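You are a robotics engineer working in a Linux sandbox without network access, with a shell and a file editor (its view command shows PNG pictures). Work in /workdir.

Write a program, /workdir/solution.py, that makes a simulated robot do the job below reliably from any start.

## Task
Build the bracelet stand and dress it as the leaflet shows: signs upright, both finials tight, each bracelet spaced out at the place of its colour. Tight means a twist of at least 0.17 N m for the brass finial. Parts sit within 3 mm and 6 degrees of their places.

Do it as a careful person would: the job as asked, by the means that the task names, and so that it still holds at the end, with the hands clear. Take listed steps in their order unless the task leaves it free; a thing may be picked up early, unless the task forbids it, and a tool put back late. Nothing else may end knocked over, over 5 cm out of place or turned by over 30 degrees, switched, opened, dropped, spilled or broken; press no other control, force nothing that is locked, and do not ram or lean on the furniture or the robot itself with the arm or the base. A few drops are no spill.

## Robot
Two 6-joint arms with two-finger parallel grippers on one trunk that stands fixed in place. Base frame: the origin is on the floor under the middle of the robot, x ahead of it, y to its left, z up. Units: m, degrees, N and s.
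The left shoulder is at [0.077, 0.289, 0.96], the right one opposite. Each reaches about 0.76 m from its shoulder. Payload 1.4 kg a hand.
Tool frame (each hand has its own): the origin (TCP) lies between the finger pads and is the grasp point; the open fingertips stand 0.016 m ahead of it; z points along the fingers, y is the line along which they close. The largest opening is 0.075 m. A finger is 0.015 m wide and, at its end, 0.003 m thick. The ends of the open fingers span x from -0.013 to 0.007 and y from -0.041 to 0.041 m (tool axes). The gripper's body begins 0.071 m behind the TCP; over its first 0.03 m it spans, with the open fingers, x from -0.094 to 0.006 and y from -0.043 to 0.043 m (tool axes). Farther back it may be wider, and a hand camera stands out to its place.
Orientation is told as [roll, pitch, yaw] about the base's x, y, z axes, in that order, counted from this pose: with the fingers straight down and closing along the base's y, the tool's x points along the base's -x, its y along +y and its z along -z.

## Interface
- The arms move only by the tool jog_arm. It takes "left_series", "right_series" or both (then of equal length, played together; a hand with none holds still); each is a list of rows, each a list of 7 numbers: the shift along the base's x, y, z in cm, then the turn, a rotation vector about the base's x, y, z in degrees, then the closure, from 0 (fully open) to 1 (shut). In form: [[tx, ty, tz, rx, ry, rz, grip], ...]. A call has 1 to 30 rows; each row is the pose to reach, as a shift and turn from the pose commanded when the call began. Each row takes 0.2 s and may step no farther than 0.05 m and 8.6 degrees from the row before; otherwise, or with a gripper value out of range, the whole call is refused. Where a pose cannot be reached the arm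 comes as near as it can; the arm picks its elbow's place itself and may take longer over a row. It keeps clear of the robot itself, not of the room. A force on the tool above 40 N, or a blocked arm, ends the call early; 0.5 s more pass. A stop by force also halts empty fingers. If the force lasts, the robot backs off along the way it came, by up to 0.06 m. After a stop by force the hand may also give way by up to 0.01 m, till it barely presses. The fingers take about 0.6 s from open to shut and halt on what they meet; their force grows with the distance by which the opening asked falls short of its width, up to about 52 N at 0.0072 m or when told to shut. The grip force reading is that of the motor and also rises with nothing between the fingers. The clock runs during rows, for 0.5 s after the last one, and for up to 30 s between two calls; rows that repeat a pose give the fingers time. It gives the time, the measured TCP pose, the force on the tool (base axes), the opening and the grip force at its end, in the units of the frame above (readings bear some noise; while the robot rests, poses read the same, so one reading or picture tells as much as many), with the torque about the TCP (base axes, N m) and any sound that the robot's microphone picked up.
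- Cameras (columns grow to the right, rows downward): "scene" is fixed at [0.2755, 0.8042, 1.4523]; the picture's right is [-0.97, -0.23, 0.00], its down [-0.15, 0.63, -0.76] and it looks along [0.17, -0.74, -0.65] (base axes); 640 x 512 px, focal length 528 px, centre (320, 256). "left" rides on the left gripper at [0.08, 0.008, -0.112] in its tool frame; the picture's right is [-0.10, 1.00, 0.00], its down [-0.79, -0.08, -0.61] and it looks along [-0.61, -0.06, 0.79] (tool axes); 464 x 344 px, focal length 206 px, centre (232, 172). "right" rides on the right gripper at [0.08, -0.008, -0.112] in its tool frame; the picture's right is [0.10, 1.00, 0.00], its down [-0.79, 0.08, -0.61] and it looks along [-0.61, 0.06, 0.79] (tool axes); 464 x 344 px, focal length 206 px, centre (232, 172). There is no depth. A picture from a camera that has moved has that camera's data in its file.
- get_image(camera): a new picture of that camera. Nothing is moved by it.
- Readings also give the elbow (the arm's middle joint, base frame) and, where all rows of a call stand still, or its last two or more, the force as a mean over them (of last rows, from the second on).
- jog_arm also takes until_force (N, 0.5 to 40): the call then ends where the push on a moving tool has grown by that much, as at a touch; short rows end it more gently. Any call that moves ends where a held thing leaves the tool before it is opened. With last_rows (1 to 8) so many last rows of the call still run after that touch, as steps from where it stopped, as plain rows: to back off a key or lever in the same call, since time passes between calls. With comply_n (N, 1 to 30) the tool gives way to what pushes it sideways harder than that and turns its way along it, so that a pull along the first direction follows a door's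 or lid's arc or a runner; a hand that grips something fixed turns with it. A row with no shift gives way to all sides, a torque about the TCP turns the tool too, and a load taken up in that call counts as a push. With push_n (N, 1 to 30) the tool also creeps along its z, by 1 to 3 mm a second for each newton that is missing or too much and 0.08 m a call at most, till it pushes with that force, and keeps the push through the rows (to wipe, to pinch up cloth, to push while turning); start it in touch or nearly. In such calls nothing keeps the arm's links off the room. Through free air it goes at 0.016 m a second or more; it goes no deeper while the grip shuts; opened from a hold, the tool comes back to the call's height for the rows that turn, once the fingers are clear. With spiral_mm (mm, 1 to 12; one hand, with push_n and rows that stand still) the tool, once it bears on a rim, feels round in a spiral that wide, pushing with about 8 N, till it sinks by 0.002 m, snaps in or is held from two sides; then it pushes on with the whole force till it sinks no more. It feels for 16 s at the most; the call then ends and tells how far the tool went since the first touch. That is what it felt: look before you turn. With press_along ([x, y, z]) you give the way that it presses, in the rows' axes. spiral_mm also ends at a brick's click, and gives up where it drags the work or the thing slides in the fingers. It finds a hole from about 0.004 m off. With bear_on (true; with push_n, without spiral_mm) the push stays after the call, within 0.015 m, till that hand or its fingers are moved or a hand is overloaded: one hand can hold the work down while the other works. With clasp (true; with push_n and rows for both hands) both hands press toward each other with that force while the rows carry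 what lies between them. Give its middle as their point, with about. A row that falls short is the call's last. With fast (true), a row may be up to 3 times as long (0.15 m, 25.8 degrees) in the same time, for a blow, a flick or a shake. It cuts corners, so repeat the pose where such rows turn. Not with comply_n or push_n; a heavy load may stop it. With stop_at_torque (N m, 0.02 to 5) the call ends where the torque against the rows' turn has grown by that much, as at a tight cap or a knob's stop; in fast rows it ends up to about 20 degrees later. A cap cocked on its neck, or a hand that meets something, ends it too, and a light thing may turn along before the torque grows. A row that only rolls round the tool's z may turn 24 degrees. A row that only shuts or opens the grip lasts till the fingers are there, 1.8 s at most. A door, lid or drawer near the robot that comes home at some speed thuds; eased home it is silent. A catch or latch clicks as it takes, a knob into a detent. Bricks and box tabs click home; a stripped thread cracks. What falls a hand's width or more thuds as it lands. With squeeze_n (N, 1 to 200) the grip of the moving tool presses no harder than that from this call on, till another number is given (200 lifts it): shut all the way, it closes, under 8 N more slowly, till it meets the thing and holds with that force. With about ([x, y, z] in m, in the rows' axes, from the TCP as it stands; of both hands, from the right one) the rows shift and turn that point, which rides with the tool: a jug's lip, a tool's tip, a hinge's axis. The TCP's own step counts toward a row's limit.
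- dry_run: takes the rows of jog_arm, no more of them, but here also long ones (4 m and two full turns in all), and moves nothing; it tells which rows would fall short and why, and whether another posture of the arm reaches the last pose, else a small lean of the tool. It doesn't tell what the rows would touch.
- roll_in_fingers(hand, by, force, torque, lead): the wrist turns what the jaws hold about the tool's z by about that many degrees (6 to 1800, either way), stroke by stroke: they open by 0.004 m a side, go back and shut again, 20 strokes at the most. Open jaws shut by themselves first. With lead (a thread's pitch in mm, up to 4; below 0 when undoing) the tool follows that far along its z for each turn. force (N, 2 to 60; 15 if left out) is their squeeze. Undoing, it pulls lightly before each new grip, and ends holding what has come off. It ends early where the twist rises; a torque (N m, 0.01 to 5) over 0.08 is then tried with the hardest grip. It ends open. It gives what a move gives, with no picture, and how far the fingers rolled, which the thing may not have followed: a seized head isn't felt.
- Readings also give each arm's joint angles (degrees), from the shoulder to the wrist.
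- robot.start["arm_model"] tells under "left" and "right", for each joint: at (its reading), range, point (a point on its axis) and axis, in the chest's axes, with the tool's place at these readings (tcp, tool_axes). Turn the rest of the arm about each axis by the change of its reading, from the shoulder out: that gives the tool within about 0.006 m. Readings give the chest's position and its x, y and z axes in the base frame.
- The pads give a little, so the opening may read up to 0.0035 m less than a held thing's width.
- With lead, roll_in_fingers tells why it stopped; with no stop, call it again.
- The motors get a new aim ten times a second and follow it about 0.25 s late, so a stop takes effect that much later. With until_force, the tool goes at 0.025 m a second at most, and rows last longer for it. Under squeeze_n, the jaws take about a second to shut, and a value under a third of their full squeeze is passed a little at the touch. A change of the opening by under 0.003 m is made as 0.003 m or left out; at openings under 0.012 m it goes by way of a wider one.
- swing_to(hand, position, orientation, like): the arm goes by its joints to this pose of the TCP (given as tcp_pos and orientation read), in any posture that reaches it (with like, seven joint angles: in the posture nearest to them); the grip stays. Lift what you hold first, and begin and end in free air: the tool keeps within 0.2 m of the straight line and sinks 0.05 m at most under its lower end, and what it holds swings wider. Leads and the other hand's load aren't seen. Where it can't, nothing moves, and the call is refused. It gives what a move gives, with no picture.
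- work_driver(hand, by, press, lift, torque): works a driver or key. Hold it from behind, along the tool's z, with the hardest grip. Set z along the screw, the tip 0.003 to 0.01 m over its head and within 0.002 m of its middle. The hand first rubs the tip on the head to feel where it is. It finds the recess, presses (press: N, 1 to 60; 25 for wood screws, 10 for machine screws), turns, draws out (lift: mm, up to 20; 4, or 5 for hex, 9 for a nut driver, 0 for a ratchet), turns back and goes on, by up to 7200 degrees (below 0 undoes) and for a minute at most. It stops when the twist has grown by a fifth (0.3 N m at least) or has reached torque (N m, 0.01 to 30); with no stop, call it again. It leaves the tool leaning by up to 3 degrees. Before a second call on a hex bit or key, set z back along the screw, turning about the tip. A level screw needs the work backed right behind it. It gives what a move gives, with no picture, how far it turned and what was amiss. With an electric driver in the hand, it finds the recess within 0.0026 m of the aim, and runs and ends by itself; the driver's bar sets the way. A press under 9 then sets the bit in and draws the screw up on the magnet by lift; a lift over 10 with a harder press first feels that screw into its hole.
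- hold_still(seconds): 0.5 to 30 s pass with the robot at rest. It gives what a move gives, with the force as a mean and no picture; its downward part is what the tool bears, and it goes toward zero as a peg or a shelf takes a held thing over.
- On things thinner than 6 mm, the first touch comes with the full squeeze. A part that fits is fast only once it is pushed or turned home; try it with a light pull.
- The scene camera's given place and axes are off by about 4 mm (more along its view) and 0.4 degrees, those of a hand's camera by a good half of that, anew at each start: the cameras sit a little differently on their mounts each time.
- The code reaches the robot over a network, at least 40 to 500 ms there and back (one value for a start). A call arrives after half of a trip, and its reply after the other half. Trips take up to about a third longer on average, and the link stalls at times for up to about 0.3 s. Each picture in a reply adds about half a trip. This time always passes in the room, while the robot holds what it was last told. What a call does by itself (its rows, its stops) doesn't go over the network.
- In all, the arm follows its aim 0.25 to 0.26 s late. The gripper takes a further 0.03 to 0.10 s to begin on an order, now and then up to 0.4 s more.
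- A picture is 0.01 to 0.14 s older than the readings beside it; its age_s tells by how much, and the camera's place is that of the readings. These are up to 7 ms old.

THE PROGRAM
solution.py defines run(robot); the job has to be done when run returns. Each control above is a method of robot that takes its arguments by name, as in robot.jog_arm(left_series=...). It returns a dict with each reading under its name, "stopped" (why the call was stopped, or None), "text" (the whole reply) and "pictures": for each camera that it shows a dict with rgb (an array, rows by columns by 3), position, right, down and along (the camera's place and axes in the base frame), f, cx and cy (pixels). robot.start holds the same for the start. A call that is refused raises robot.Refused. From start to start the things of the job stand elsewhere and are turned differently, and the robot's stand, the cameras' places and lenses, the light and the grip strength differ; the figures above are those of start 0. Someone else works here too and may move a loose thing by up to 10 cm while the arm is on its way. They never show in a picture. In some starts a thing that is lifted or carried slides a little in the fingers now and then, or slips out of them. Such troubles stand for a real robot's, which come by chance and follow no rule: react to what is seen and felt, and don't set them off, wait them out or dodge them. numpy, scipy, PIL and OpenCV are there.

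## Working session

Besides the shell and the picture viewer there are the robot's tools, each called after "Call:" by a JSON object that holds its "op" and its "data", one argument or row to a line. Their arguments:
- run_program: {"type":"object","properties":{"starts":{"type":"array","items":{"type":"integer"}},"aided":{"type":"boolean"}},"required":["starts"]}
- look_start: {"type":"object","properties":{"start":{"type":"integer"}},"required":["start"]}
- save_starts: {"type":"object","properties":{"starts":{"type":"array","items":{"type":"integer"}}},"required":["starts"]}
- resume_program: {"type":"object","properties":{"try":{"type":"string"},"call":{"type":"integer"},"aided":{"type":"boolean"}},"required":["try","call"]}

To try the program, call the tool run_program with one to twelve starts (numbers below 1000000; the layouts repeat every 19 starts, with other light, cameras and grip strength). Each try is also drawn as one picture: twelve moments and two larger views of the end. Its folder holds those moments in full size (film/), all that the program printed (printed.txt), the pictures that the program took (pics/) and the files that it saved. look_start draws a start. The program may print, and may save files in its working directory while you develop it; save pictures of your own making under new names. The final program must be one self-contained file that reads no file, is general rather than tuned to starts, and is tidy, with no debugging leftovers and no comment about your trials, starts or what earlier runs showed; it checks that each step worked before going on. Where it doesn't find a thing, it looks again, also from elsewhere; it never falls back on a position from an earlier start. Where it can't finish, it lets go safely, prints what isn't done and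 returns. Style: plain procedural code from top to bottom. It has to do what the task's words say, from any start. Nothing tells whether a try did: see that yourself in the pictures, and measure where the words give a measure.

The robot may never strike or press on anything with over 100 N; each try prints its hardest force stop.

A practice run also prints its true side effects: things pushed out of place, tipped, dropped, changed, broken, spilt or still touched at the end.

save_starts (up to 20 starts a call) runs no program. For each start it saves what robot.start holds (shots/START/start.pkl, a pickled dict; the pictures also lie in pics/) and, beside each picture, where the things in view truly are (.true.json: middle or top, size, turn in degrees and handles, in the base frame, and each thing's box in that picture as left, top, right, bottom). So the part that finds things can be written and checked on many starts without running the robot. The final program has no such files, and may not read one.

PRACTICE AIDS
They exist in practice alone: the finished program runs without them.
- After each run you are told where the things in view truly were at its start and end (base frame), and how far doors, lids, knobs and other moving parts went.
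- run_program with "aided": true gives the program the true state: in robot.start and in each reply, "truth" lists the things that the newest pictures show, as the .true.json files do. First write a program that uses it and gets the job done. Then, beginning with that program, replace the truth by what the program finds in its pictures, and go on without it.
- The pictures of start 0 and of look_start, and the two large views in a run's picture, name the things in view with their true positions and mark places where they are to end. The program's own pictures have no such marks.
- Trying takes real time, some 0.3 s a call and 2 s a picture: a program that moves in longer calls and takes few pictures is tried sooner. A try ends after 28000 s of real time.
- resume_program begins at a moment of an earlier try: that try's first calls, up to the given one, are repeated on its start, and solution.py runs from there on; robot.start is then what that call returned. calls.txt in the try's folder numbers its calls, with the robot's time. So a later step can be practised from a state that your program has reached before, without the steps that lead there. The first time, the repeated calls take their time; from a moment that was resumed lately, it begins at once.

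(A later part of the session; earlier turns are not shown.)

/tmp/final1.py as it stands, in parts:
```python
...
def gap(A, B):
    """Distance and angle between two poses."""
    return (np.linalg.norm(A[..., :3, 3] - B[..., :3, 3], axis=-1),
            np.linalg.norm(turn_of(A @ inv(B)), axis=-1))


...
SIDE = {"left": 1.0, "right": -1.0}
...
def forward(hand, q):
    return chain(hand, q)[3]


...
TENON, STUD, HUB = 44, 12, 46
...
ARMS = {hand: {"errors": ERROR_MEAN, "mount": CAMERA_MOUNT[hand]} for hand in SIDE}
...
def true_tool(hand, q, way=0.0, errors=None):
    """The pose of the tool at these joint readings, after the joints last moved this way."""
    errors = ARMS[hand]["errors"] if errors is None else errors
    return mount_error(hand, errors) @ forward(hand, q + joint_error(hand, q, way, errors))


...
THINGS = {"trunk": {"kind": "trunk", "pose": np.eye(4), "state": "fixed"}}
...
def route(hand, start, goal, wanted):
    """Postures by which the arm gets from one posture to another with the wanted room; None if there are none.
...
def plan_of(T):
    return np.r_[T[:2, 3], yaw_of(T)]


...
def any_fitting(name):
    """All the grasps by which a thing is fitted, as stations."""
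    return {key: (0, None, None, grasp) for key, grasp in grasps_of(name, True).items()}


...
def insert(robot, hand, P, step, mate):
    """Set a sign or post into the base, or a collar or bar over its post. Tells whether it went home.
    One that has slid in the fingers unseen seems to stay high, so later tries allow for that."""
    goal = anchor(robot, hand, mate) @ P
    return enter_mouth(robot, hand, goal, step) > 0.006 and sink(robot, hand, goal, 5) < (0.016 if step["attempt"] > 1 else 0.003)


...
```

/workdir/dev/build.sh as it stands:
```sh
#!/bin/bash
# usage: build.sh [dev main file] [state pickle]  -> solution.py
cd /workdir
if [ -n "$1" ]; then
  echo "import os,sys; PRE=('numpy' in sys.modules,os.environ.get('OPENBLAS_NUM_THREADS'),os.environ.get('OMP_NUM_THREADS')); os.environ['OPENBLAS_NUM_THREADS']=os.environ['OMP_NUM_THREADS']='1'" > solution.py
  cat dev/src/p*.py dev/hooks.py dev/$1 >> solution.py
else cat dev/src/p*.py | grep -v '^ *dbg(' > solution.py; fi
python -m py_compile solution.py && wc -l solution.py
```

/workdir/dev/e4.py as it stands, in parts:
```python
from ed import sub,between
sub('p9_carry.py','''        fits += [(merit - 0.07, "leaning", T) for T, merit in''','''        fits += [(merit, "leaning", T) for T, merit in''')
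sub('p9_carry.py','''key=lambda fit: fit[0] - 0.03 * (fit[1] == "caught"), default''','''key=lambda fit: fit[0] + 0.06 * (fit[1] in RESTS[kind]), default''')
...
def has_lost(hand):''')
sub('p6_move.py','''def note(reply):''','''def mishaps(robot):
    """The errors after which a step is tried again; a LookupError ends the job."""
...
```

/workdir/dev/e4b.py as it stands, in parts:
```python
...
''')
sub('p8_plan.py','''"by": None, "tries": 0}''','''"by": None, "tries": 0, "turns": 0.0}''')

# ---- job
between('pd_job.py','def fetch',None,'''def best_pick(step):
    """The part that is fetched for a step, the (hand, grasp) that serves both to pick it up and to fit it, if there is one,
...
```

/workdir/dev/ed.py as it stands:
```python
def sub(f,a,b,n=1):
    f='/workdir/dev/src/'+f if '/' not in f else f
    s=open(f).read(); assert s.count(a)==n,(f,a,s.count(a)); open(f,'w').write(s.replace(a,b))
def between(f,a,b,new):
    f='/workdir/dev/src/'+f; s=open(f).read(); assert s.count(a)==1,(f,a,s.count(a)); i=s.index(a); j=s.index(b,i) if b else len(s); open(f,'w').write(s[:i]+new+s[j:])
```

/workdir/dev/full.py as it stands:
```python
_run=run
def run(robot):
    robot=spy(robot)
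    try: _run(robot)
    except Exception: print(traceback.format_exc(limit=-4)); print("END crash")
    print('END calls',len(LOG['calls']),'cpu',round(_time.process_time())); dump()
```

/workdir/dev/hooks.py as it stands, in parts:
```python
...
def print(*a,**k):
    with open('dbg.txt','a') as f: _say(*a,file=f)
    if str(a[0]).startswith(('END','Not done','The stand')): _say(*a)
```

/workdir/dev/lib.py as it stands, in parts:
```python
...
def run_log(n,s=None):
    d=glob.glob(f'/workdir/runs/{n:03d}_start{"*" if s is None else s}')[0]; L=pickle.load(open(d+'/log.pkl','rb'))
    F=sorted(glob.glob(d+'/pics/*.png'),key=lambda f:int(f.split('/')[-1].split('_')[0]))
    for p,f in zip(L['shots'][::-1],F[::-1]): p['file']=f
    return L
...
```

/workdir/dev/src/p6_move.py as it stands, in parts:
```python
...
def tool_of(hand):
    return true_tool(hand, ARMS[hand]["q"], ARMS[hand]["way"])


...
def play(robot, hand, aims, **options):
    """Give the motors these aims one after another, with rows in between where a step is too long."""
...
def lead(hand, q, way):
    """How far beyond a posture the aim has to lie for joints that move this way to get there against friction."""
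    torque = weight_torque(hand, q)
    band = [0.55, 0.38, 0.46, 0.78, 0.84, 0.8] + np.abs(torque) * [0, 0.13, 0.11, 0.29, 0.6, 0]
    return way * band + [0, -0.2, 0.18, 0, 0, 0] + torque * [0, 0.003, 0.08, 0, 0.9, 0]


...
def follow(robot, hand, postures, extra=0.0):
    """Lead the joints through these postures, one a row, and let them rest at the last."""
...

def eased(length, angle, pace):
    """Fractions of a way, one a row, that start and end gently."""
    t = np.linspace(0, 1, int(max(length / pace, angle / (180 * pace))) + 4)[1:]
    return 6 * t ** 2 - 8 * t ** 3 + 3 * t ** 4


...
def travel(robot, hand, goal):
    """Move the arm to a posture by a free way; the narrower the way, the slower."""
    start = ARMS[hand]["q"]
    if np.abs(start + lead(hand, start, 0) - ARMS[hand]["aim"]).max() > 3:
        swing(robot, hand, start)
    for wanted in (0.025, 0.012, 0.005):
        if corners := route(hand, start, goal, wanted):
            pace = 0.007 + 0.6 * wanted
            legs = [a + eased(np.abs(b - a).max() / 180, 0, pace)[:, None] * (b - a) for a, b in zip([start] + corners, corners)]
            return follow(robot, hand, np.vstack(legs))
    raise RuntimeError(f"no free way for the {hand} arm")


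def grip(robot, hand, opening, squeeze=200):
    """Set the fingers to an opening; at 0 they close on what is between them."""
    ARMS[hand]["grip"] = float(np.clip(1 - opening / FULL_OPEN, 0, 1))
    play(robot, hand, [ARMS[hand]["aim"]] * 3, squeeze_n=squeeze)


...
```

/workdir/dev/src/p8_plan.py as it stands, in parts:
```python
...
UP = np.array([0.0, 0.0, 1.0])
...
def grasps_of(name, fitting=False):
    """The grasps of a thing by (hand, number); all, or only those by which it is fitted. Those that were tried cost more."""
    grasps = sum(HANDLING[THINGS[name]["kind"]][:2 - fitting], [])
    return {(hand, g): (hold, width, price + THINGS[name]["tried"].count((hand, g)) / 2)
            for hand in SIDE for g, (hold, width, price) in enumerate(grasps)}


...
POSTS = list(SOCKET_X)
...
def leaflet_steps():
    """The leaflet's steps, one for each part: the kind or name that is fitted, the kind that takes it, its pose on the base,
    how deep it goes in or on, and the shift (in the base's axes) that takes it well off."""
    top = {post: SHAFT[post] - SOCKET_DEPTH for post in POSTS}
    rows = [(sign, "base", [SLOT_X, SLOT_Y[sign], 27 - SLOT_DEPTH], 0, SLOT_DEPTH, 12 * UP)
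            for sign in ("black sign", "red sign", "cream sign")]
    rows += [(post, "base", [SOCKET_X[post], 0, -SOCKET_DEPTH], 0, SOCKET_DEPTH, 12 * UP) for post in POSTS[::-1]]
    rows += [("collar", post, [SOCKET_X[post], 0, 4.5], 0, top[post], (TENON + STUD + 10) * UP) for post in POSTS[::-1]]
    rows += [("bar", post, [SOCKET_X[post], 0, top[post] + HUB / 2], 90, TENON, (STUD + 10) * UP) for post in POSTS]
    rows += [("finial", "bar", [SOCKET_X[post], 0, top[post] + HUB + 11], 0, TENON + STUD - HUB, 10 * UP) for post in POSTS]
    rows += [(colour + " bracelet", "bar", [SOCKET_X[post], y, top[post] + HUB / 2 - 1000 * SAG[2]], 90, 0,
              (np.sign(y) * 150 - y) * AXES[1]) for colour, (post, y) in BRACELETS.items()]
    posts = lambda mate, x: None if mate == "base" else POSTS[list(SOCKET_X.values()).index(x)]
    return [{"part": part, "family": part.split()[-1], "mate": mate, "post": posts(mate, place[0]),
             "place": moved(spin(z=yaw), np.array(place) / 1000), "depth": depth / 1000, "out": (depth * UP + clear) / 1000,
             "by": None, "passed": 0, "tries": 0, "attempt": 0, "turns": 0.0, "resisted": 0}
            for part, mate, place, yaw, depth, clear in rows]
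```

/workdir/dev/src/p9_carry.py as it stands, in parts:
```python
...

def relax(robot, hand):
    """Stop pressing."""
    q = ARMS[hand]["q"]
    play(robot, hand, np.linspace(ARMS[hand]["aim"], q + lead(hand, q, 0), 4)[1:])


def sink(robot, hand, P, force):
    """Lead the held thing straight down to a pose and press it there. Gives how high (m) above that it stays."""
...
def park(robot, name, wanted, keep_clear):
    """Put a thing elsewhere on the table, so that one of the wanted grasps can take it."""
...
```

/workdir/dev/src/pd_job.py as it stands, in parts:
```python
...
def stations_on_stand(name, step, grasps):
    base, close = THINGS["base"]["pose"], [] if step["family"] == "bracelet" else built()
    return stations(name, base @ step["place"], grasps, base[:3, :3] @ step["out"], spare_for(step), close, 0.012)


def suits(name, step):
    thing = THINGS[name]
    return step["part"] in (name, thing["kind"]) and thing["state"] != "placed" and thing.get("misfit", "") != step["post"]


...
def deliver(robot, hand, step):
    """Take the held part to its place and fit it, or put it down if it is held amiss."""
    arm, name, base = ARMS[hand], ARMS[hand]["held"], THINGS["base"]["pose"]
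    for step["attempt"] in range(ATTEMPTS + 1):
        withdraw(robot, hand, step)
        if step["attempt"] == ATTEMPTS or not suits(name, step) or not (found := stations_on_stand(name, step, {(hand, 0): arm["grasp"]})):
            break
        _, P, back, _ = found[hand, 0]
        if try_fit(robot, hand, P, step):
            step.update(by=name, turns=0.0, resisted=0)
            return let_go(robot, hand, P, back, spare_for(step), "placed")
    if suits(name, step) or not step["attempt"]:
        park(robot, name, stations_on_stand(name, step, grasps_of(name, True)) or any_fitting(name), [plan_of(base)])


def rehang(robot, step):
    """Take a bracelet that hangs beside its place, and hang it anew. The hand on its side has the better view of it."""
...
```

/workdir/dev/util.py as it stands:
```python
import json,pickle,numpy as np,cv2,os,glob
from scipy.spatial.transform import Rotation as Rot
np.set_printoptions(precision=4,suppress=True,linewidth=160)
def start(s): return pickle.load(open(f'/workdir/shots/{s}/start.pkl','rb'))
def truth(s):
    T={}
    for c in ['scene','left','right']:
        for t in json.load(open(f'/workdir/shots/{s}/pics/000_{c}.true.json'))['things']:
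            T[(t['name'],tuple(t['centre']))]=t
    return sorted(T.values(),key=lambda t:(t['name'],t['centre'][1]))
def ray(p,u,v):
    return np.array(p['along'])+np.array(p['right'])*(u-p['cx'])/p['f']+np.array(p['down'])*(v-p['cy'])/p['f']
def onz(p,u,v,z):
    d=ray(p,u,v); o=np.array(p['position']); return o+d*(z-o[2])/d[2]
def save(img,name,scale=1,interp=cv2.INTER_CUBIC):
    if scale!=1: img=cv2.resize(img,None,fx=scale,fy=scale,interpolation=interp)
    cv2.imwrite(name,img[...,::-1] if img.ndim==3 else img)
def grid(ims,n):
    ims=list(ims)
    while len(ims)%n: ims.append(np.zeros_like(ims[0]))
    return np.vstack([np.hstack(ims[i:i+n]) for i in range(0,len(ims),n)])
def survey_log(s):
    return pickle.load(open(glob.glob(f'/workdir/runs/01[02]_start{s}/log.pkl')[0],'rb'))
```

```bash
cd /workdir/dev; export OMP_NUM_THREADS=1 OPENBLAS_NUM_THREADS=1; cat > /tmp/a.py <<'E'
import sys; sys.path.insert(0,'/workdir/dev')
from lib import *
for d in sorted(glob.glob('/workdir/runs/06[3-6]_start*')):
    L=pickle.load(open(d+'/log.pkl','rb')); C=L['calls']; out=[]
    for k,c in enumerate(C):
        if c[0]!='jog_arm': continue
        n=next((x for x in C[k+1:] if x[0]!='pic'),None)
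        if n is None: continue
        for h in SIDE:
            if not np.allclose(c[4][h],n[4][h]) and np.allclose(c[3][-2],c[3][-3]) and np.linalg.norm(c[3][-1][:3])>6:
                out.append((round(1000*np.linalg.norm(forward(h,n[4][h])[:3,3]-c[2][h+'_tcp_pos']),0),k))
    print(d[-12:],len(out),'median',np.median([o[0] for o in out]),[(int(a),b) for a,b in sorted(out)[-4:]])
E
python /tmp/a.py
```

```text
063_start100 171 median 3.0 [(8, 289), (8, 785), (10, 406), (25, 295)]
063_start101 166 median 3.0 [(12, 473), (24, 354), (37, 186), (52, 283)]
063_start102 152 median 3.0 [(12, 446), (27, 356), (34, 350), (38, 253)]
063_start103 162 median 3.0 [(8, 388), (8, 441), (27, 352), (40, 284)]
063_start104 163 median 3.0 [(7, 376), (9, 572), (10, 401), (29, 333)]
063_start105 162 median 3.0 [(15, 427), (27, 310), (35, 237), (301, 349)]
063_start106 181 median 3.0 [(25, 336), (42, 151), (42, 266), (43, 171)]
064_start107 189 median 3.0 [(13, 565), (22, 424), (46, 199), (48, 295)]
064_start108 183 median 3.0 [(23, 311), (32, 164), (47, 242), (51, 146)]
064_start109 158 median 3.0 [(10, 352), (14, 513), (30, 286), (37, 216)]
064_start110 164 median 3.0 [(8, 771), (11, 370), (24, 306), (50, 159)]
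064_start111 168 median 3.0 [(17, 369), (27, 315), (45, 246), (48, 151)]
064_start112 164 median 3.0 [(16, 427), (28, 322), (43, 230), (46, 155)]
064_start113 175 median 3.0 [(9, 319), (9, 395), (24, 327), (37, 258)]
065_start114 199 median 3.0 [(9, 394), (27, 306), (37, 236), (44, 742)]
065_start115 193 median 3.0 [(15, 435), (26, 459), (46, 291), (47, 312)]
065_start116 154 median 3.0 [(11, 540), (25, 146), (26, 335), (34, 189)]
065_start117 170 median 3.0 [(14, 96), (24, 390), (41, 277), (47, 192)]
065_start118 165 median 3.0 [(8, 334), (8, 376), (9, 566), (24, 340)]
065_start119 192 median 3.0 [(11, 379), (13, 100), (25, 291), (44, 160)]
065_start120 188 median 4.0 [(12, 472), (23, 353), (35, 187), (50, 282)]
066_start121 162 median 3.0 [(11, 27), (11, 412), (26, 321), (36, 252)]
066_start122 138 median 3.0 [(13, 601), (28, 371), (41, 289), (68, 468)]
066_start123 240 median 3.0 [(8, 507), (9, 732), (10, 583), (28, 515)]
066_start124 155 median 3.0 [(10, 385), (17, 370), (28, 308), (39, 235)]
066_start125 187 median 3.0 [(26, 340), (40, 154), (42, 269), (266, 630)]
066_start126 195 median 3.0 [(14, 591), (23, 370), (40, 280), (43, 186)]
066_start127 174 median 3.0 [(12, 93), (25, 354), (46, 167), (49, 245)]
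```

```bash
cd /workdir/dev; export OMP_NUM_THREADS=1 OPENBLAS_NUM_THREADS=1; cat > /tmp/a.py <<'E'
import sys; sys.path.insert(0,'/workdir/dev')
from lib import *
for r,s,ks in((63,105,[349,310,237]),(66,125,[630,154]),(65,114,[742]),(65,115,[312,459]),(64,107,[424])):
    L=run_log(r,s); C=L['calls']
    for k in ks:
        c=C[k]; m=[m for m in L['marks'] if m[1]<=k][-1]
        print(r,s,k,m[0],m[1],len(c[3]),np.round(c[3][-1],1),c[2]['stopped'],[x for x in c[2] if 'reach' in x],[x[0] for x in C[k-2:k+4]], {h:np.round(c[2][h+'_wrist_force']) for h in SIDE})
E
python /tmp/a.py; grep -n "stopped" ../runs/06[3-6]*/dbg.txt | cut -c1-220
```

```text
63 105 349 step bar 337 30 [-11.4  29.8  10.6  -0.8   0.2   7.3   1. ] stopped in row 7 (right hand): the held thing left the tool; the commanded pose is now the measured one [] ['jog_arm', 'pic', 'jog_arm', 'swing_to', 'jog_arm', 'pic'] {'left': array([-0., -0., -0.]), 'right': array([2., 0., 0.])}
63 105 310 hover collar 303 27 [ -1.3   0.2 -13.4   1.    1.9   0.1   1. ] None [] ['jog_arm', 'jog_arm', 'jog_arm', 'jog_arm', 'jog_arm', 'jog_arm'] {'left': array([-4.,  2.,  5.]), 'right': array([ 1., -0., -0.])}
63 105 237 face 210 13 [-7.4  1.1 -0.7 -0.3  8.   0.5  1. ] None [] ['jog_arm', 'jog_arm', 'jog_arm', 'jog_arm', 'jog_arm', 'jog_arm'] {'left': array([-0.,  2.,  1.]), 'right': array([ 7., -0.,  1.])}
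66 125 630 step finial 619 29 [-9.2 33.2 19.1  1.1  0.1 31.   1. ] stopped in row 7 (right hand): the held thing left the tool; the commanded pose is now the measured one [] ['jog_arm', 'pic', 'jog_arm', 'swing_to', 'jog_arm', 'pic'] {'left': array([1., 1., 0.]), 'right': array([ 0., -0., -0.])}
66 125 154 face 145 16 [ 7.  -5.2 -0.8 -4.  -3.3 -4.8  1. ] None [] ['jog_arm', 'jog_arm', 'jog_arm', 'jog_arm', 'jog_arm', 'jog_arm'] {'left': array([ 0., -0., -1.]), 'right': array([-6.,  4.,  2.])}
65 114 742 hover yellow bracelet 740 16 [ 0.1  8.6 -0.2  0.2 -0.  -0.   1. ] None [] ['pic', 'jog_arm', 'jog_arm', 'jog_arm', 'jog_arm', 'jog_arm'] {'left': array([  1., -10.,  -3.]), 'right': array([0., 0., 0.])}
65 115 312 face 302 13 [-4.2  6.2  0.1  6.6  7.5 -6.   1. ] None [] ['jog_arm', 'jog_arm', 'jog_arm', 'jog_arm', 'jog_arm', 'jog_arm'] {'left': array([ 3., -4.,  1.]), 'right': array([-0.,  0.,  0.])}
65 115 459 hover collar 452 27 [ -1.3   0.1 -13.4   1.    1.8   0.1   1. ] None [] ['jog_arm', 'jog_arm', 'jog_arm', 'jog_arm', 'jog_arm', 'jog_arm'] {'left': array([-2., -0.,  4.]), 'right': array([ 1., -0., -0.])}
64 107 424 hover collar 417 26 [ -1.2  -0.1 -13.5   0.8   1.8   0.1   1. ] None [] ['jog_arm', 'jog_arm', 'jog_arm', 'jog_arm', 'jog_arm', 'jog_arm'] {'left': array([ 2., -0.,  5.]), 'right': array([-1.,  0., -0.])}
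../runs/063_start105/dbg.txt:163:bar: the right arm was stopped: stopped in row 7 (right hand): the held thing left the tool; the commanded pose is now the measured one
../runs/063_start106/dbg.txt:375:finial: the left arm was stopped: stopped in row 6 (left hand): the held thing left the tool; the commanded pose is now the measured one
../runs/064_start107/dbg.txt:7:base: the left arm was stopped: stopped in row 14 (left hand): the held thing left the tool; the commanded pose is now the measured one
../runs/064_start107/dbg.txt:15:base: the left arm was stopped: stopped in row 7 (left hand): the held thing left the tool; the commanded pose is now the measured one
../runs/064_start109/dbg.txt:285:finial: the left arm was stopped: stopped in row 5 (left hand): the held thing left the tool; the commanded pose is now the measured one
../runs/064_start109/dbg.txt:293:finial: the left arm was stopped: stopped in row 7 (left hand): the held thing left the tool; the commanded pose is now the measured one
../runs/064_start110/dbg.txt:65:cream sign: the right arm was stopped: ["row 5 (row 5: the arm would meet the robot's body; short by 0.004 m and 1.0 degrees)"]
../runs/064_start110/dbg.txt:71:cream sign: the right arm was stopped: ["row 5 (row 5: the arm would meet the robot's body; short by 0.004 m and 1.0 degrees)"]
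../runs/065_start119/dbg.txt:249:finial: the right arm was stopped: stopped in row 21 (right hand): the held thing left the tool; the commanded pose is now the measured one
../runs/066_start123/dbg.txt:1:the left arm was stopped: ["row 25 (row 25: the arm would meet the robot's body; short by 0.004 m and 1.0 degrees)"]
../runs/066_start123/dbg.txt:35:base: the left arm was stopped: stopped in row 5 (left hand): the held thing left the tool; the commanded pose is now the measured one
../runs/066_start125/dbg.txt:328:finial: the left arm was stopped: stopped in row 4 (left hand): the held thing left the tool; the commanded pose is now the measured one
../runs/066_start125/dbg.txt:344:finial: the right arm was stopped: stopped in row 7 (right hand): the held thing left the tool; the commanded pose is now the measured one
../runs/066_start126/dbg.txt:8:base: the left arm was stopped: stopped in row 9 (left hand): the held thing left the tool; the commanded pose is now the measured one
```

```bash
cd /workdir/dev; export OMP_NUM_THREADS=1 OPENBLAS_NUM_THREADS=1; cp -r src /tmp/src_bak17; grep -n "= travel\|return travel" src/*.py; cat > /tmp/e.py <<'E'
import sys; sys.path.insert(0,'/workdir/dev')
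from ed import *
sub('p8_plan.py','TENON + STUD - HUB, 10 * UP) for post in POSTS]','TENON + STUD - HUB, 10 * UP) for post in POSTS[::-1]]')
sub('p6_move.py','''            return follow(robot, hand, np.vstack(legs))
    raise RuntimeError(f"no free way for the {hand} arm")
''','''            break
    else:
        raise RuntimeError(f"no free way for the {hand} arm")
    follow(robot, hand, np.vstack(legs))
    if gap(tool_of(hand), true_tool(hand, goal))[0] > 0.025:
        relax(robot, hand)
        raise RuntimeError(f"the {hand} arm is held up on its way")
''')
sub('p6_move.py','''    for wanted in (0.025, 0.012, 0.005):
        if corners := route(hand, start, goal, wanted):
            pace = 0.007 + 0.6 * wanted
            legs = [a + eased(np.abs(b - a).max() / 180, 0, pace)[:, None] * (b - a) for a, b in zip([start] + corners, corners)]
            break
    else:
        raise RuntimeError(f"no free way for the {hand} arm")
    follow(robot, hand, np.vstack(legs))
''','''    for wanted in (0.025, 0.012, 0.005):
        if corners := route(hand, start, goal, wanted):
            break
    else:
        raise RuntimeError(f"no free way for the {hand} arm")
    legs = [a + eased(np.abs(b - a).max() / 180, 0, 0.007 + 0.6 * wanted)[:, None] * (b - a) for a, b in zip([start] + corners, corners)]
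    follow(robot, hand, np.vstack(legs))
''')
sub('p9_carry.py','''def relax(robot, hand):
    """Stop pressing."""
    q = ARMS[hand]["q"]
    play(robot, hand, np.linspace(ARMS[hand]["aim"], q + lead(hand, q, 0), 4)[1:])


''','')
sub('p6_move.py','''def eased(length''','''def relax(robot, hand):
    """Stop pressing."""
    q = ARMS[hand]["q"]
    play(robot, hand, np.linspace(ARMS[hand]["aim"], q + lead(hand, q, 0), 4)[1:])


def eased(length''')
sub('pd_job.py','''    if suits(name, step) or not step["attempt"]:
        park(robot, name, stations_on_stand(name, step, grasps_of(name, True)) or any_fitting(name), [plan_of(base)])
''','''    park(robot, name, stations_on_stand(name, step, grasps_of(name, True)) or any_fitting(name), [plan_of(base)])
    if step["attempt"] > 1:
        THINGS[name].update(state="guessed", rest=None)
''')
sub('pd_job.py','''"""Take the held part to its place and fit it, or put it down if it is held amiss."""''','''"""Take the held part to its place and fit it, or else put it down.
    One that has failed more than once may have turned in the fingers unseen, so it is then looked at anew."""''')
E
python /tmp/e.py; (python dry.py "range(0,19,2)" > /tmp/d1.txt 2>&1 &  python dry.py "range(1,19,2)" > /tmp/d2.txt 2>&1; wait); cat /tmp/d1.txt /tmp/d2.txt | sort -n | cut -c1-420
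```

```text
Still running in the background as job /tmp/bash_jobs.1000/46de12068e4a (pid 4212).
```

```bash
cat /tmp/bash_jobs.1000/46de12068e4a/stdout /tmp/bash_jobs.1000/46de12068e4a/stderr | sed 's/.*+bar +bar/../' ; cat /tmp/d1.txt /tmp/d2.txt | sort -n | cut -c1-14 | tr '\n' ';'
```

```text
.. turn105 +fini turn155 +fini +yell park(teal lying) +teal +purp +oran +whit +red park(blue lying) +blue +gree
.. turn125 +fini turn155 +fini +yell park(teal lying) +teal +purp +oran +whit +red +blue +gree
.. turn125 +fini turn155 +fini +yell +teal park(purple lying) +purp +oran +whit +red +blue +gree
.. turn125 +fini turn165 +fini +yell +teal park(purple upright) +purp +oran +whit +red +blue +gree
.. turn140 +fini turn165 +fini +yell park(teal upright) +teal park(purple lying) +purp +oran +whit +red +blue +gree
.. turn125 +fini turn155 +fini +yell +teal +purp +oran +whit +red +blue +gree
.. turn135 +fini turn160 +fini +yell +teal +purp +oran +whit +red +blue +gree
.. turn130 +fini turn155 +fini +yell +teal +purp +oran +whit +red +blue +gree
.. turn125 +fini turn155 +fini +yell +teal +purp +oran +whit +red +blue park(green lying) +gree
.. turn135 +fini turn155 +fini park(yellow upright) +yell park(teal upright) +teal park(purple upright) +purp +oran +whit +red +blue park(green upright) +gree
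10 ok 57s +blac +red +crea slide(370,-20 {collar 1: 3, teal: 38}) park(teal lying) +tall +shor +coll +coll +bar park(bar 2 upright) +bar turn125 +fini turn155 +fini park(yellow upright) +yell +teal +purp +oran +whit +red +blue +gree
.. turn140 +fini turn160 +fini +yell +teal +purp park(orange lying) +oran +whit +red +blue +gree
.. turn125 +fini turn165 +fini +yell +teal +purp +oran +whit +red +blue +gree
13 ok 54s slide(465,40 {}) slide(465,40 {}) +blac +red +crea slide(370,40 {}) +tall +shor +coll +coll +bar park(bar 2 upright) +bar turn135 +fini turn160 +fini park(yellow upright) +yell +teal park(purple upright) +purp +oran +whit +red +blue park(green lying) +gree
.. turn105 +fini turn155 +fini +yell park(teal lying) +teal +purp +oran park(white lying) +whit +red +blue +gree
.. turn135 +fini turn160 +fini +yell park(teal lying) +teal +purp +oran +whit +red +blue +gree
16 ok 63s slide(465,10 {}) +blac +red +crea slide(370,10 {purple: 52}) park(purple lying) +tall +shor +coll +coll +bar park(bar 2 upright) +bar turn125 +fini turn155 +fini park(yellow upright) +yell +teal +purp park(orange lying) +oran +whit +red +blue +gree
.. turn100 +fini turn155 +fini +yell +teal +purp +oran +whit +red +blue +gree
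.. turn125 +fini turn155 +fini +yell +teal +purp +oran +whit +red +blue +gree
0 ok 51s +blac;1 ok 64s slide;2 ok 76s slide;3 ok 71s slide;4 ok 69s slide;5 ok 57s slide;6 ok 70s slide;7 ok 57s +blac;8 ok 68s slide;9 ok 74s slide;10 ok 57s +bla;11 ok 56s slid;12 ok 53s slid;13 ok 54s slid;14 ok 46s +bla;15 ok 39s slid;16 ok 63s slid;17 ok 53s slid;18 ok 46s slid;
```

```bash
cd /workdir/dev; ./build.sh && cp ../solution.py /tmp/final1.py && python unused.py /tmp/final1.py && ./build.sh full.py; wc -l /tmp/final1.py
```

```text
2777 solution.py
max line 140 0
2926 solution.py
2777 /tmp/final1.py
```

Call:
{"op": "run_program", "data": {
  "starts": [122,128,129,130,131,132,133]
}}

```text
start 122: the program ran to its end; ended at 3175 s after 1252 calls; force stops 1, the hardest at 40 N; side effects: none; picture: runs/067_start122/film.png
truly, at the start (base frame, m): weighted stand base middle [0.493, 0.034, 0.754], turned 89.0 degrees; short oak post middle [0.555, 0.25, 0.809], turned -90.0 degrees; square brass collar middle [0.521, 0.557, 0.744], turned 116.0 degrees; velvet bar middle [0.456, 0.333, 0.763], turned 90.0 degrees; tall oak post middle [0.555, 0.31, 0.852], turned -90.0 degrees; square brass collar middle [0.655, 0.244, 0.744], turned 64.0 degrees; velvet bar middle [0.458, -0.223, 0.763], turned -94.0 degrees; sign plate middle [0.56, -0.195, 0.773], turned -90.0 degrees; sign plate middle [0.6, -0.195, 0.773], turned -90.0 degrees; sign plate middle [0.52, -0.195, 0.773], turned -90.0 degrees; wide laced bracelet middle [0.31, -0.247, 0.778], turned -84.0 degrees; wide laced bracelet middle [0.357, 0.21, 0.75], turned 46.0 degrees; wide laced bracelet middle [0.335, 0.374, 0.778], turned -90.0 degrees; wide laced bracelet middle [0.314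, 0.018, 0.75], turned 37.0 degrees; wide laced bracelet middle [0.245, 0.267, 0.75], turned 171.0 degrees; wide laced bracelet middle [0.263, 0.455, 0.75], turned 171.0 degrees
truly, at the end (base frame, m): weighted stand base middle [0.37, -0.002, 0.754], turned -90.0 degrees; square brass collar middle [0.436, -0.002, 0.772], turned 0.0 degrees; velvet bar middle [0.34, -0.002, 0.84], turned -90.0 degrees; tall oak post middle [0.436, -0.002, 0.852], turned -90.0 degrees; velvet bar middle [0.436, -0.002, 0.925], turned -90.0 degrees; wide laced bracelet middle [0.342, 0.087, 0.833], turned -90.0 degrees; wide laced bracelet middle [0.339, 0.043, 0.833], turned 91.0 degrees; wide laced bracelet middle [0.339, -0.047, 0.833], turned 90.0 degrees; wide laced bracelet middle [0.341, -0.092, 0.833], turned -91.0 degrees; wide laced bracelet middle [0.437, 0.088, 0.918], turned 89.0 degrees; wide laced bracelet middle [0.435, 0.043, 0.918], turned 91.0 degrees; wide laced bracelet middle [0.437, -0.047, 0.918], turned 90.0 degrees; wide laced bracelet middle [0.437, -0.091, 0.918], turned 89.0 degrees; brass finial middle [0.34, -0.002, 0.873], turned -49.0 degrees; brass finial middle [0.436, -0.002, 0.958], turned -91.0 degrees; bangle tray middle [0.335, 0.35, 0.748], turned -90.0 degrees
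The stand is built and dressed.
END calls 1252 cpu 207

start 128: the program ran to its end; ended at 3131 s after 1166 calls; force stops 0; side effects: none; picture: runs/067_start128/film.png
truly, at the start (base frame, m): weighted stand base middle [0.462, -0.028, 0.754], turned -93.0 degrees; short oak post middle [0.505, 0.2, 0.809], turned -90.0 degrees; square brass collar middle [0.527, 0.123, 0.744], turned 81.0 degrees; velvet bar middle [0.414, 0.377, 0.763], turned -92.0 degrees; tall oak post middle [0.505, 0.26, 0.852], turned -90.0 degrees; square brass collar middle [0.617, 0.362, 0.744], turned 33.0 degrees; velvet bar middle [0.382, -0.334, 0.763], turned -91.0 degrees; sign plate middle [0.51, -0.245, 0.773], turned -90.0 degrees; sign plate middle [0.55, -0.245, 0.773], turned -90.0 degrees; sign plate middle [0.47, -0.245, 0.773], turned -90.0 degrees; wide laced bracelet middle [0.285, -0.324, 0.778], turned -90.0 degrees; wide laced bracelet middle [0.259, 0.051, 0.75], turned 97.0 degrees; wide laced bracelet middle [0.298, 0.337, 0.778], turned -88.0 degrees; wide laced bracelet middle [0.251, -0.077, 0.75], turned 101.0 degrees; wide laced bracelet middle [0.417, 0.146, 0.75], turned 131.0 degrees; wide laced bracelet middle [0.297, 0.385, 0.778], turned -88.0 degrees
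truly, at the end (base frame, m): weighted stand base middle [0.415, -0.012, 0.754], turned -90.0 degrees; square brass collar middle [0.385, -0.012, 0.772], turned 89.0 degrees; velvet bar middle [0.385, -0.012, 0.84], turned 90.0 degrees; tall oak post middle [0.481, -0.013, 0.852], turned -89.0 degrees; square brass collar middle [0.481, -0.012, 0.772], turned -1.0 degrees; velvet bar middle [0.481, -0.012, 0.925], turned 91.0 degrees; sign plate middle [0.33, 0.052, 0.773], turned -90.0 degrees; sign plate middle [0.329, -0.012, 0.773], turned -90.0 degrees; sign plate middle [0.329, -0.076, 0.773], turned -90.0 degrees; wide laced bracelet middle [0.383, 0.077, 0.833], turned 91.0 degrees; wide laced bracelet middle [0.385, 0.034, 0.833], turned 90.0 degrees; wide laced bracelet middle [0.386, -0.055, 0.833], turned 90.0 degrees; wide laced bracelet middle [0.387, -0.101, 0.833], turned -89.0 degrees; wide laced bracelet middle [0.479, 0.079, 0.918], turned 91.0 degrees; wide laced bracelet middle [0.479, 0.034, 0.918], turned 91.0 degrees; wide laced bracelet middle [0.481, -0.059, 0.918], turned -90.0 degrees
The stand is built and dressed.
END calls 1166 cpu 182

start 129: the program ran to its end; ended at 2627 s after 1015 calls; force stops 0; side effects: none; picture: runs/067_start129/film.png
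truly, at the start (base frame, m): weighted stand base middle [0.379, 0.055, 0.754], turned 83.0 degrees; short oak post middle [0.505, 0.25, 0.809], turned -90.0 degrees; square brass collar middle [0.595, 0.199, 0.744], turned 131.0 degrees; velvet bar middle [0.4, 0.379, 0.763], turned -83.0 degrees; tall oak post middle [0.505, 0.31, 0.852], turned -90.0 degrees; square brass collar middle [0.631, 0.423, 0.744], turned -110.0 degrees; velvet bar middle [0.413, -0.214, 0.763], turned -95.0 degrees; sign plate middle [0.51, -0.195, 0.773], turned -90.0 degrees; sign plate middle [0.55, -0.195, 0.773], turned -90.0 degrees; sign plate middle [0.47, -0.195, 0.773], turned -90.0 degrees; wide laced bracelet middle [0.285, -0.29, 0.778], turned -76.0 degrees; wide laced bracelet middle [0.209, 0.176, 0.75], turned -179.0 degrees; wide laced bracelet middle [0.285, 0.374, 0.778], turned -90.0 degrees; wide laced bracelet middle [0.322, -0.117, 0.75], turned 130.0 degrees; wide laced bracelet middle [0.285, 0.326, 0.778], turned -90.0 degrees; wide laced bracelet middle [0.286, 0.512, 0.75], turned 148.0 degrees
truly, at the end (base frame, m): weighted stand base middle [0.369, 0.044, 0.754], turned -89.0 degrees; square brass collar middle [0.339, 0.044, 0.772], turned 90.0 degrees; velvet bar middle [0.338, 0.043, 0.84], turned 90.0 degrees; tall oak post middle [0.435, 0.044, 0.852], turned -91.0 degrees; square brass collar middle [0.435, 0.045, 0.772], turned -180.0 degrees; velvet bar middle [0.434, 0.044, 0.925], turned -91.0 degrees; sign plate middle [0.282, 0.107, 0.773], turned -89.0 degrees; sign plate middle [0.282, 0.043, 0.773], turned -89.0 degrees; sign plate middle [0.283, -0.021, 0.773], turned -90.0 degrees; wide laced bracelet middle [0.339, 0.131,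 0.833], turned 88.0 degrees; wide laced bracelet middle [0.339, 0.088, 0.833], turned 90.0 degrees; wide laced bracelet middle [0.435, 0.135, 0.918], turned 90.0 degrees; wide laced bracelet middle [0.436, 0.09, 0.918], turned 92.0 degrees; wide laced bracelet middle [0.432, -0.001, 0.918], turned -91.0 degrees; brass finial middle [0.338, 0.043, 0.873], turned -133.0 degrees; brass finial middle [0.435, 0.044, 0.958], turned 90.0 degrees
The stand is built and dressed.
END calls 1015 cpu 166

start 130: the program ran to its end; ended at 3077 s after 1092 calls; force stops 0; side effects: none; picture: runs/067_start130/film.png
truly, at the start (base frame, m): weighted stand base middle [0.444, 0.105, 0.754], turned -91.0 degrees; short oak post middle [0.555, 0.3, 0.809], turned -90.0 degrees; square brass collar middle [0.425, 0.263, 0.744], turned -108.0 degrees; velvet bar middle [0.631, 0.044, 0.763], turned 91.0 degrees; tall oak post middle [0.555, 0.36, 0.852], turned -90.0 degrees; square brass collar middle [0.676, 0.394, 0.744], turned -43.0 degrees; velvet bar middle [0.599, -0.37, 0.763], turned -86.0 degrees; sign plate middle [0.56, -0.145, 0.773], turned -90.0 degrees; sign plate middle [0.6, -0.145, 0.773], turned -90.0 degrees; sign plate middle [0.52, -0.145, 0.773], turned -90.0 degrees; wide laced bracelet middle [0.287, -0.144, 0.75], turned 91.0 degrees; wide laced bracelet middle [0.3, 0.286, 0.778], turned -99.0 degrees; wide laced bracelet middle [0.466, 0.392, 0.75], turned 112.0 degrees; wide laced bracelet middle [0.284, 0.003, 0.75], turned -81.0 degrees; wide laced bracelet middle [0.307, 0.334, 0.778], turned -99.0 degrees; wide laced bracelet middle [0.389, 0.547, 0.75], turned 70.0 degrees
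truly, at the end (base frame, m): weighted stand base middle [0.385, 0.018, 0.754], turned -90.0 degrees; square brass collar middle [0.355, 0.018, 0.772], turned 90.0 degrees; velvet bar middle [0.451, 0.018, 0.925], turned 89.0 degrees; tall oak post middle [0.451, 0.018, 0.852], turned -91.0 degrees; square brass collar middle [0.451, 0.019, 0.772], turned -90.0 degrees; velvet bar middle [0.354, 0.018, 0.84], turned 91.0 degrees; sign plate middle [0.298, 0.081, 0.773], turned -90.0 degrees; sign plate middle [0.299, 0.017, 0.773], turned -90.0 degrees; sign plate middle [0.299, -0.047, 0.773], turned -89.0 degrees; wide laced bracelet middle [0.351, 0.107, 0.833], turned 91.0 degrees; wide laced bracelet middle [0.354, 0.064, 0.833], turned -89.0 degrees; wide laced bracelet middle [0.355, -0.026, 0.833], turned 90.0 degrees; wide laced bracelet middle [0.356, -0.07, 0.833], turned -89.0 degrees; wide laced bracelet middle [0.453, 0.108, 0.918], turned 89.0 degrees; wide laced bracelet middle [0.452, 0.062, 0.918], turned 89.0 degrees; wide laced bracelet middle [0.449, -0.026, 0.918], turned -91.0 degrees
The stand is built and dressed.
END calls 1092 cpu 169

start 131: the program ran to its end; ended at 2888 s after 1130 calls; force stops 0; side effects: none; picture: runs/067_start131/film.png
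truly, at the start (base frame, m): weighted stand base middle [0.477, 0.057, 0.754], turned -166.0 degrees; short oak post middle [0.605, 0.25, 0.809], turned -90.0 degrees; square brass collar middle [0.67, 0.04, 0.744], turned -85.0 degrees; velvet bar middle [0.484, 0.409, 0.763], turned 89.0 degrees; tall oak post middle [0.605, 0.31, 0.852], turned -90.0 degrees; square brass collar middle [0.552, 0.323, 0.744], turned -20.0 degrees; velvet bar middle [0.51, -0.279, 0.763], turned -84.0 degrees; sign plate middle [0.61, -0.195, 0.773], turned -90.0 degrees; sign plate middle [0.65, -0.195, 0.773], turned -90.0 degrees; sign plate middle [0.57, -0.195, 0.773], turned -90.0 degrees; wide laced bracelet middle [0.387, -0.266, 0.778], turned -81.0 degrees; wide laced bracelet middle [0.371, 0.234, 0.778], turned -100.0 degrees; wide laced bracelet middle [0.387, 0.329, 0.778], turned -100.0 degrees; wide laced bracelet middle [0.373, -0.171, 0.778], turned -81.0 degrees; wide laced bracelet middle [0.379, 0.282, 0.778], turned -100.0 degrees; wide laced bracelet middle [0.384, 0.48, 0.75], turned 22.0 degrees
truly, at the end (base frame, m): weighted stand base middle [0.409, 0.003, 0.754], turned -90.0 degrees; square brass collar middle [0.475, 0.003, 0.772], turned 180.0 degrees; velvet bar middle [0.379, 0.003, 0.84], turned -91.0 degrees; tall oak post middle [0.475, 0.003, 0.852], turned -92.0 degrees; velvet bar middle [0.475, 0.003, 0.925], turned 90.0 degrees; sign plate middle [0.323, 0.067, 0.773], turned -91.0 degrees; sign plate middle [0.323, 0.003, 0.773], turned -90.0 degrees; sign plate middle [0.323, -0.061, 0.773], turned -91.0 degrees; wide laced bracelet middle [0.381, 0.091, 0.833], turned -91.0 degrees; wide laced bracelet middle [0.38, 0.049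, 0.833], turned -91.0 degrees; wide laced bracelet middle [0.379, -0.042, 0.833], turned 89.0 degrees; wide laced bracelet middle [0.376, -0.086, 0.833], turned -92.0 degrees; wide laced bracelet middle [0.477, 0.093, 0.918], turned 90.0 degrees; wide laced bracelet middle [0.477, 0.048, 0.918], turned 89.0 degrees; brass finial middle [0.475, 0.003, 0.958], turned -30.0 degrees; bangle tray middle [0.383, 0.305, 0.748], turned -100.0 degrees
The stand is built and dressed.
END calls 1130 cpu 180

start 132: the program ran to its end; ended at 2765 s after 1026 calls; force stops 0; side effects: none; picture: runs/067_start132/film.png
truly, at the start (base frame, m): weighted stand base middle [0.386, 0.06, 0.754], turned -15.0 degrees; short oak post middle [0.555, 0.25, 0.809], turned -90.0 degrees; square brass collar middle [0.698, 0.395, 0.744], turned -1.0 degrees; velvet bar middle [0.463, 0.364, 0.763], turned -92.0 degrees; tall oak post middle [0.555, 0.31, 0.852], turned -90.0 degrees; square brass collar middle [0.663, 0.233, 0.744], turned -162.0 degrees; velvet bar middle [0.423, -0.312, 0.763], turned 95.0 degrees; sign plate middle [0.56, -0.195, 0.773], turned -90.0 degrees; sign plate middle [0.6, -0.195, 0.773], turned -90.0 degrees; sign plate middle [0.52, -0.195, 0.773], turned -90.0 degrees; wide laced bracelet middle [0.314, -0.321, 0.778], turned -101.0 degrees; wide laced bracelet middle [0.363, 0.236, 0.772], turned 170.0 degrees; wide laced bracelet middle [0.338, 0.347, 0.778], turned -102.0 degrees; wide laced bracelet middle [0.353, -0.121, 0.75], turned 31.0 degrees; wide laced bracelet middle [0.328, 0.3, 0.778], turned -102.0 degrees; wide laced bracelet middle [0.382, 0.55, 0.75], turned 95.0 degrees
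truly, at the end (base frame, m): weighted stand base middle [0.367, 0.024, 0.754], turned -90.0 degrees; square brass collar middle [0.433, 0.024, 0.772], turned -90.0 degrees; velvet bar middle [0.337, 0.024, 0.84], turned 90.0 degrees; tall oak post middle [0.433, 0.024, 0.852], turned -91.0 degrees; square brass collar middle [0.337, 0.024, 0.772], turned 90.0 degrees; velvet bar middle [0.433, 0.024, 0.925], turned -91.0 degrees; sign plate middle [0.281, 0.023, 0.773], turned -90.0 degrees; sign plate middle [0.281, -0.041, 0.773], turned -90.0 degrees; wide laced bracelet middle [0.337, 0.113, 0.833], turned -90.0 degrees; wide laced bracelet middle [0.336, 0.068, 0.833], turned 90.0 degrees; wide laced bracelet middle [0.336, -0.021, 0.833], turned 90.0 degrees; wide laced bracelet middle [0.336, -0.066, 0.833], turned -90.0 degrees; wide laced bracelet middle [0.433, 0.115, 0.918], turned 90.0 degrees; wide laced bracelet middle [0.434, 0.068, 0.918], turned 90.0 degrees; wide laced bracelet middle [0.433, -0.021, 0.918], turned -91.0 degrees; wide laced bracelet middle [0.433, -0.065, 0.918], turned 89.0 degrees
The stand is built and dressed.
END calls 1026 cpu 163

start 133: the program ran to its end; ended at 3480 s after 1197 calls; force stops 0; side effects: none; picture: runs/067_start133/film.png
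truly, at the start (base frame, m): weighted stand base middle [0.494, -0.024, 0.754], turned -90.0 degrees; short oak post middle [0.605, 0.15, 0.809], turned -90.0 degrees; square brass collar middle [0.349, 0.079, 0.744], turned -104.0 degrees; velvet bar middle [0.489, 0.331, 0.763], turned 101.0 degrees; tall oak post middle [0.605, 0.21, 0.852], turned -90.0 degrees; square brass collar middle [0.734, 0.279, 0.744], turned -11.0 degrees; velvet bar middle [0.502, -0.278, 0.763], turned 101.0 degrees; sign plate middle [0.61, -0.295, 0.773], turned -90.0 degrees; sign plate middle [0.65, -0.295, 0.773], turned -90.0 degrees; sign plate middle [0.57, -0.295, 0.773], turned -90.0 degrees; wide laced bracelet middle [0.398, -0.386, 0.778], turned -87.0 degrees; wide laced bracelet middle [0.307, 0.161, 0.75], turned 171.0 degrees; wide laced bracelet middle [0.385, 0.274, 0.778], turned -90.0 degrees; wide laced bracelet middle [0.377, -0.189, 0.75], turned -69.0 degrees; wide laced bracelet middle [0.385, 0.226, 0.778], turned -90.0 degrees; wide laced bracelet middle [0.375, 0.412, 0.75], turned 70.0 degrees
truly, at the end (base frame, m): weighted stand base middle [0.413, -0.001, 0.754], turned -90.0 degrees; velvet bar middle [0.383, 0.0, 0.84], turned 89.0 degrees; tall oak post middle [0.479, -0.001, 0.852], turned -88.0 degrees; square brass collar middle [0.479, -0.001, 0.772], turned -90.0 degrees; velvet bar middle [0.479, -0.001, 0.925], turned -88.0 degrees; sign plate middle [0.327, 0.063, 0.773], turned -91.0 degrees; sign plate middle [0.327, -0.001, 0.773], turned -90.0 degrees; sign plate middle [0.327, -0.065, 0.773], turned -90.0 degrees; wide laced bracelet middle [0.383, 0.088, 0.833], turned 90.0 degrees; wide laced bracelet middle [0.384, 0.045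, 0.833], turned 89.0 degrees; wide laced bracelet middle [0.382, -0.045, 0.833], turned -90.0 degrees; wide laced bracelet middle [0.382, -0.091, 0.833], turned -91.0 degrees; wide laced bracelet middle [0.477, 0.088, 0.918], turned -88.0 degrees; wide laced bracelet middle [0.477, 0.045, 0.918], turned 92.0 degrees; wide laced bracelet middle [0.479, -0.046, 0.918], turned -88.0 degrees; wide laced bracelet middle [0.484, -0.091, 0.918], turned -89.0 degrees
The stand is built and dressed.
END calls 1197 cpu 186
```

```bash
cd /workdir/dev; cat skim.sh; ./skim.sh 67 | cut -c1-220
```

```text
#!/bin/bash
# skim.sh RUN: the unusual lines of each try
for d in /workdir/runs/$1_start*; do
echo "== ${d##*/} takes $(grep -c '^  take ' $d/dbg.txt) parks $(grep -c '^  park ' $d/dbg.txt) hovers $(grep -c '^@.* hover' $d/dbg.txt) hung $(grep -c '^  hung' $d/dbg.txt) $(tail -2 $d/dbg.txt | tr '\n' ' ' | cut -c1-60)"
grep -v "^@\|^END\|^The stand" $d/dbg.txt | grep "^[a-zA-Z]\|FOUND\|LOST\|stayed\|  push \|follow" | sed 's/; the commanded.*//; s/ axes x.*TRUE/ TRUE/; s/ axes x.*//; s/ \[[-0-9. ]*\]$//' | cut -c1-130 | head -${2:-14}
done
== 67_start* takes  parks  hovers  hung  grep: /workdir/runs/67_start*/dbg.txt: No such file or directory
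grep: /workdir/runs/67_start*/dbg.txt: No such file or directory
grep: /workdir/runs/67_start*/dbg.txt: No such file or directory
grep: /workdir/runs/67_start*/dbg.txt: No such file or directory
tail: cannot open '/workdir/runs/67_start*/dbg.txt' for reading: No such file or directory
grep: /workdir/runs/67_start*/dbg.txt: No such file or directory
```

View /workdir/runs/067_start133/film.png

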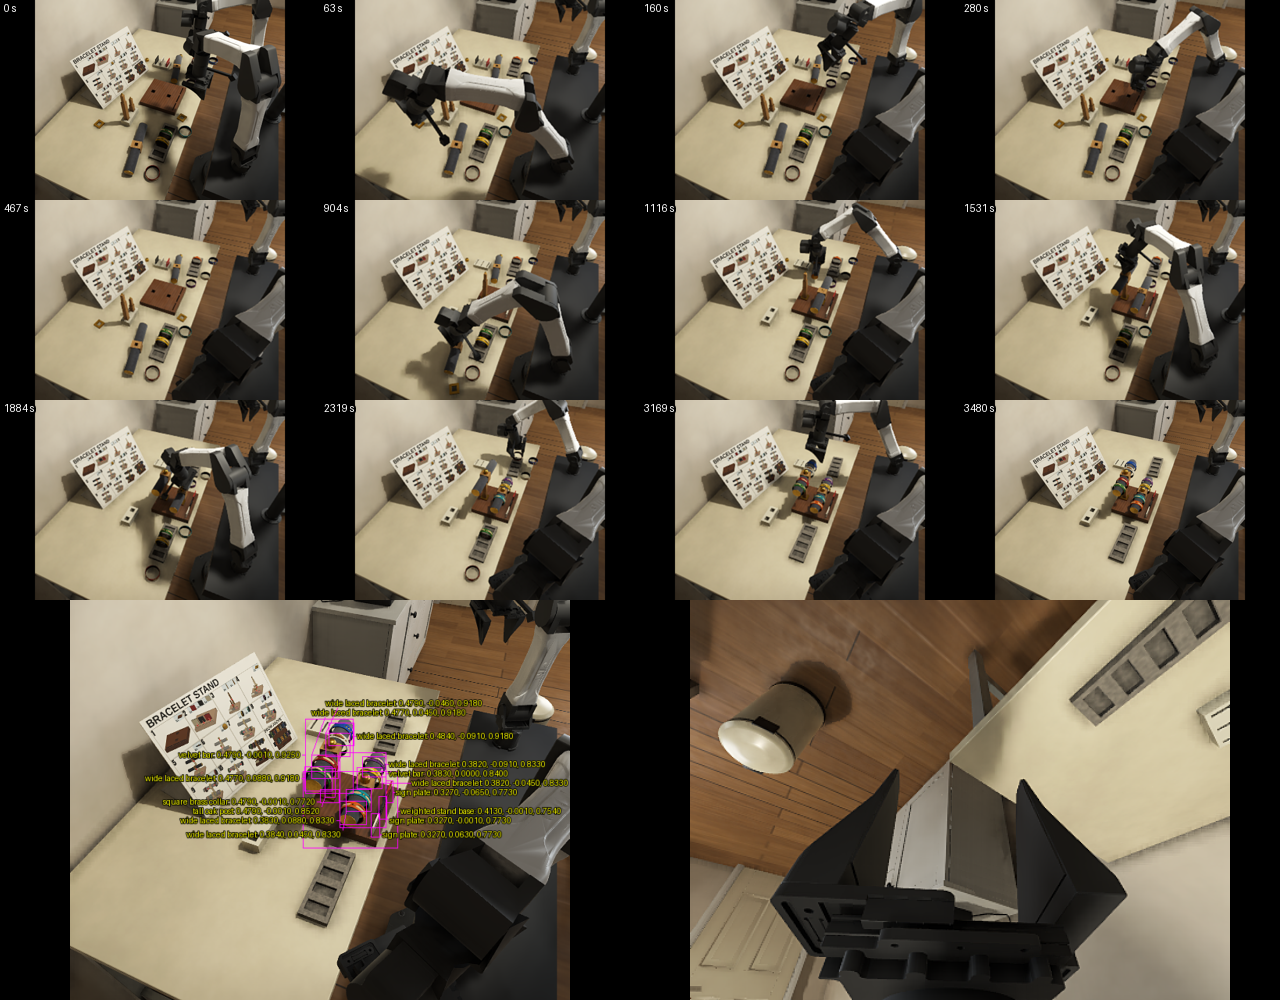

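```bash
cd /workdir/dev; ./skim.sh 067 | cut -c1-220;  for d in ../runs/067_start*; do echo -n "$(basename $d): "; awk '/take finial/{printf "[%s%s %s] ", $2,$3,$6 $7} /hover finial/{printf "H "} /  pull/{printf "pull(%s) ", $4} /tighten/{printf "T "}' $d/dbg.txt | cut -c1-200; done
```

```text
== 067_start122 takes 36 parks 3 hovers 22 hung 27 The stand is built and dressed. END calls 1252 cpu 207 
  stayed collar 1 [-0.7 -0.9 1.2 0.0 0.0 0.3] 0.6023
green bracelet: the left arm was stopped: stopped in row 1 (left hand): the force on the tool passed its limit at 40 N (the readin
== 067_start128 takes 30 parks 3 hovers 20 hung 35 The stand is built and dressed. END calls 1166 cpu 182 
finial: the left arm was stopped: stopped in row 3 (left hand): the held thing left the tool
== 067_start129 takes 25 parks 1 hovers 20 hung 21 The stand is built and dressed. END calls 1015 cpu 166 
cream sign: the right arm was stopped: ["row 6 (row 6: the arm would meet the robot's body; short by 0.008 m and 1.0 degrees)"]
== 067_start130 takes 27 parks 4 hovers 23 hung 15 The stand is built and dressed. END calls 1092 cpu 169 
== 067_start131 takes 26 parks 2 hovers 22 hung 23 The stand is built and dressed. END calls 1130 cpu 180 
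  push collar 1 left [0.671 0.038] [-0.092 0.092 0.000]
  FOUND collar 1 upright
== 067_start132 takes 24 parks 0 hovers 20 hung 23 The stand is built and dressed. END calls 1026 cpu 163 
== 067_start133 takes 29 parks 3 hovers 22 hung 20 The stand is built and dressed. END calls 1197 cpu 186 
067_start122: [finial1 [0.617-0.308] H T [finial2 [0.722-0.300] H T 
067_start128: [finial2 [0.501-0.380] H pull(6.8) [finial1 [0.306-0.514] H T T [finial2 [0.415-0.599] H T 
067_start129: [finial2 [0.480-0.428] H T [finial1 [0.424-0.396] H T 
067_start130: [finial1 [0.514-0.290] H pull(8.9) [finial2 [0.439-0.399] H T [finial1 [0.583-0.374] H T 
067_start131: [finial2 [0.621-0.351] H pull(8.5) [finial1 [0.683-0.413] H T [finial2 [0.521-0.324] H T 
067_start132: [finial2 [0.622-0.331] H T [finial1 [0.555-0.379] H T 
067_start133: [finial1 [0.523-0.439] H T [finial2 [0.730-0.309] H T 
```

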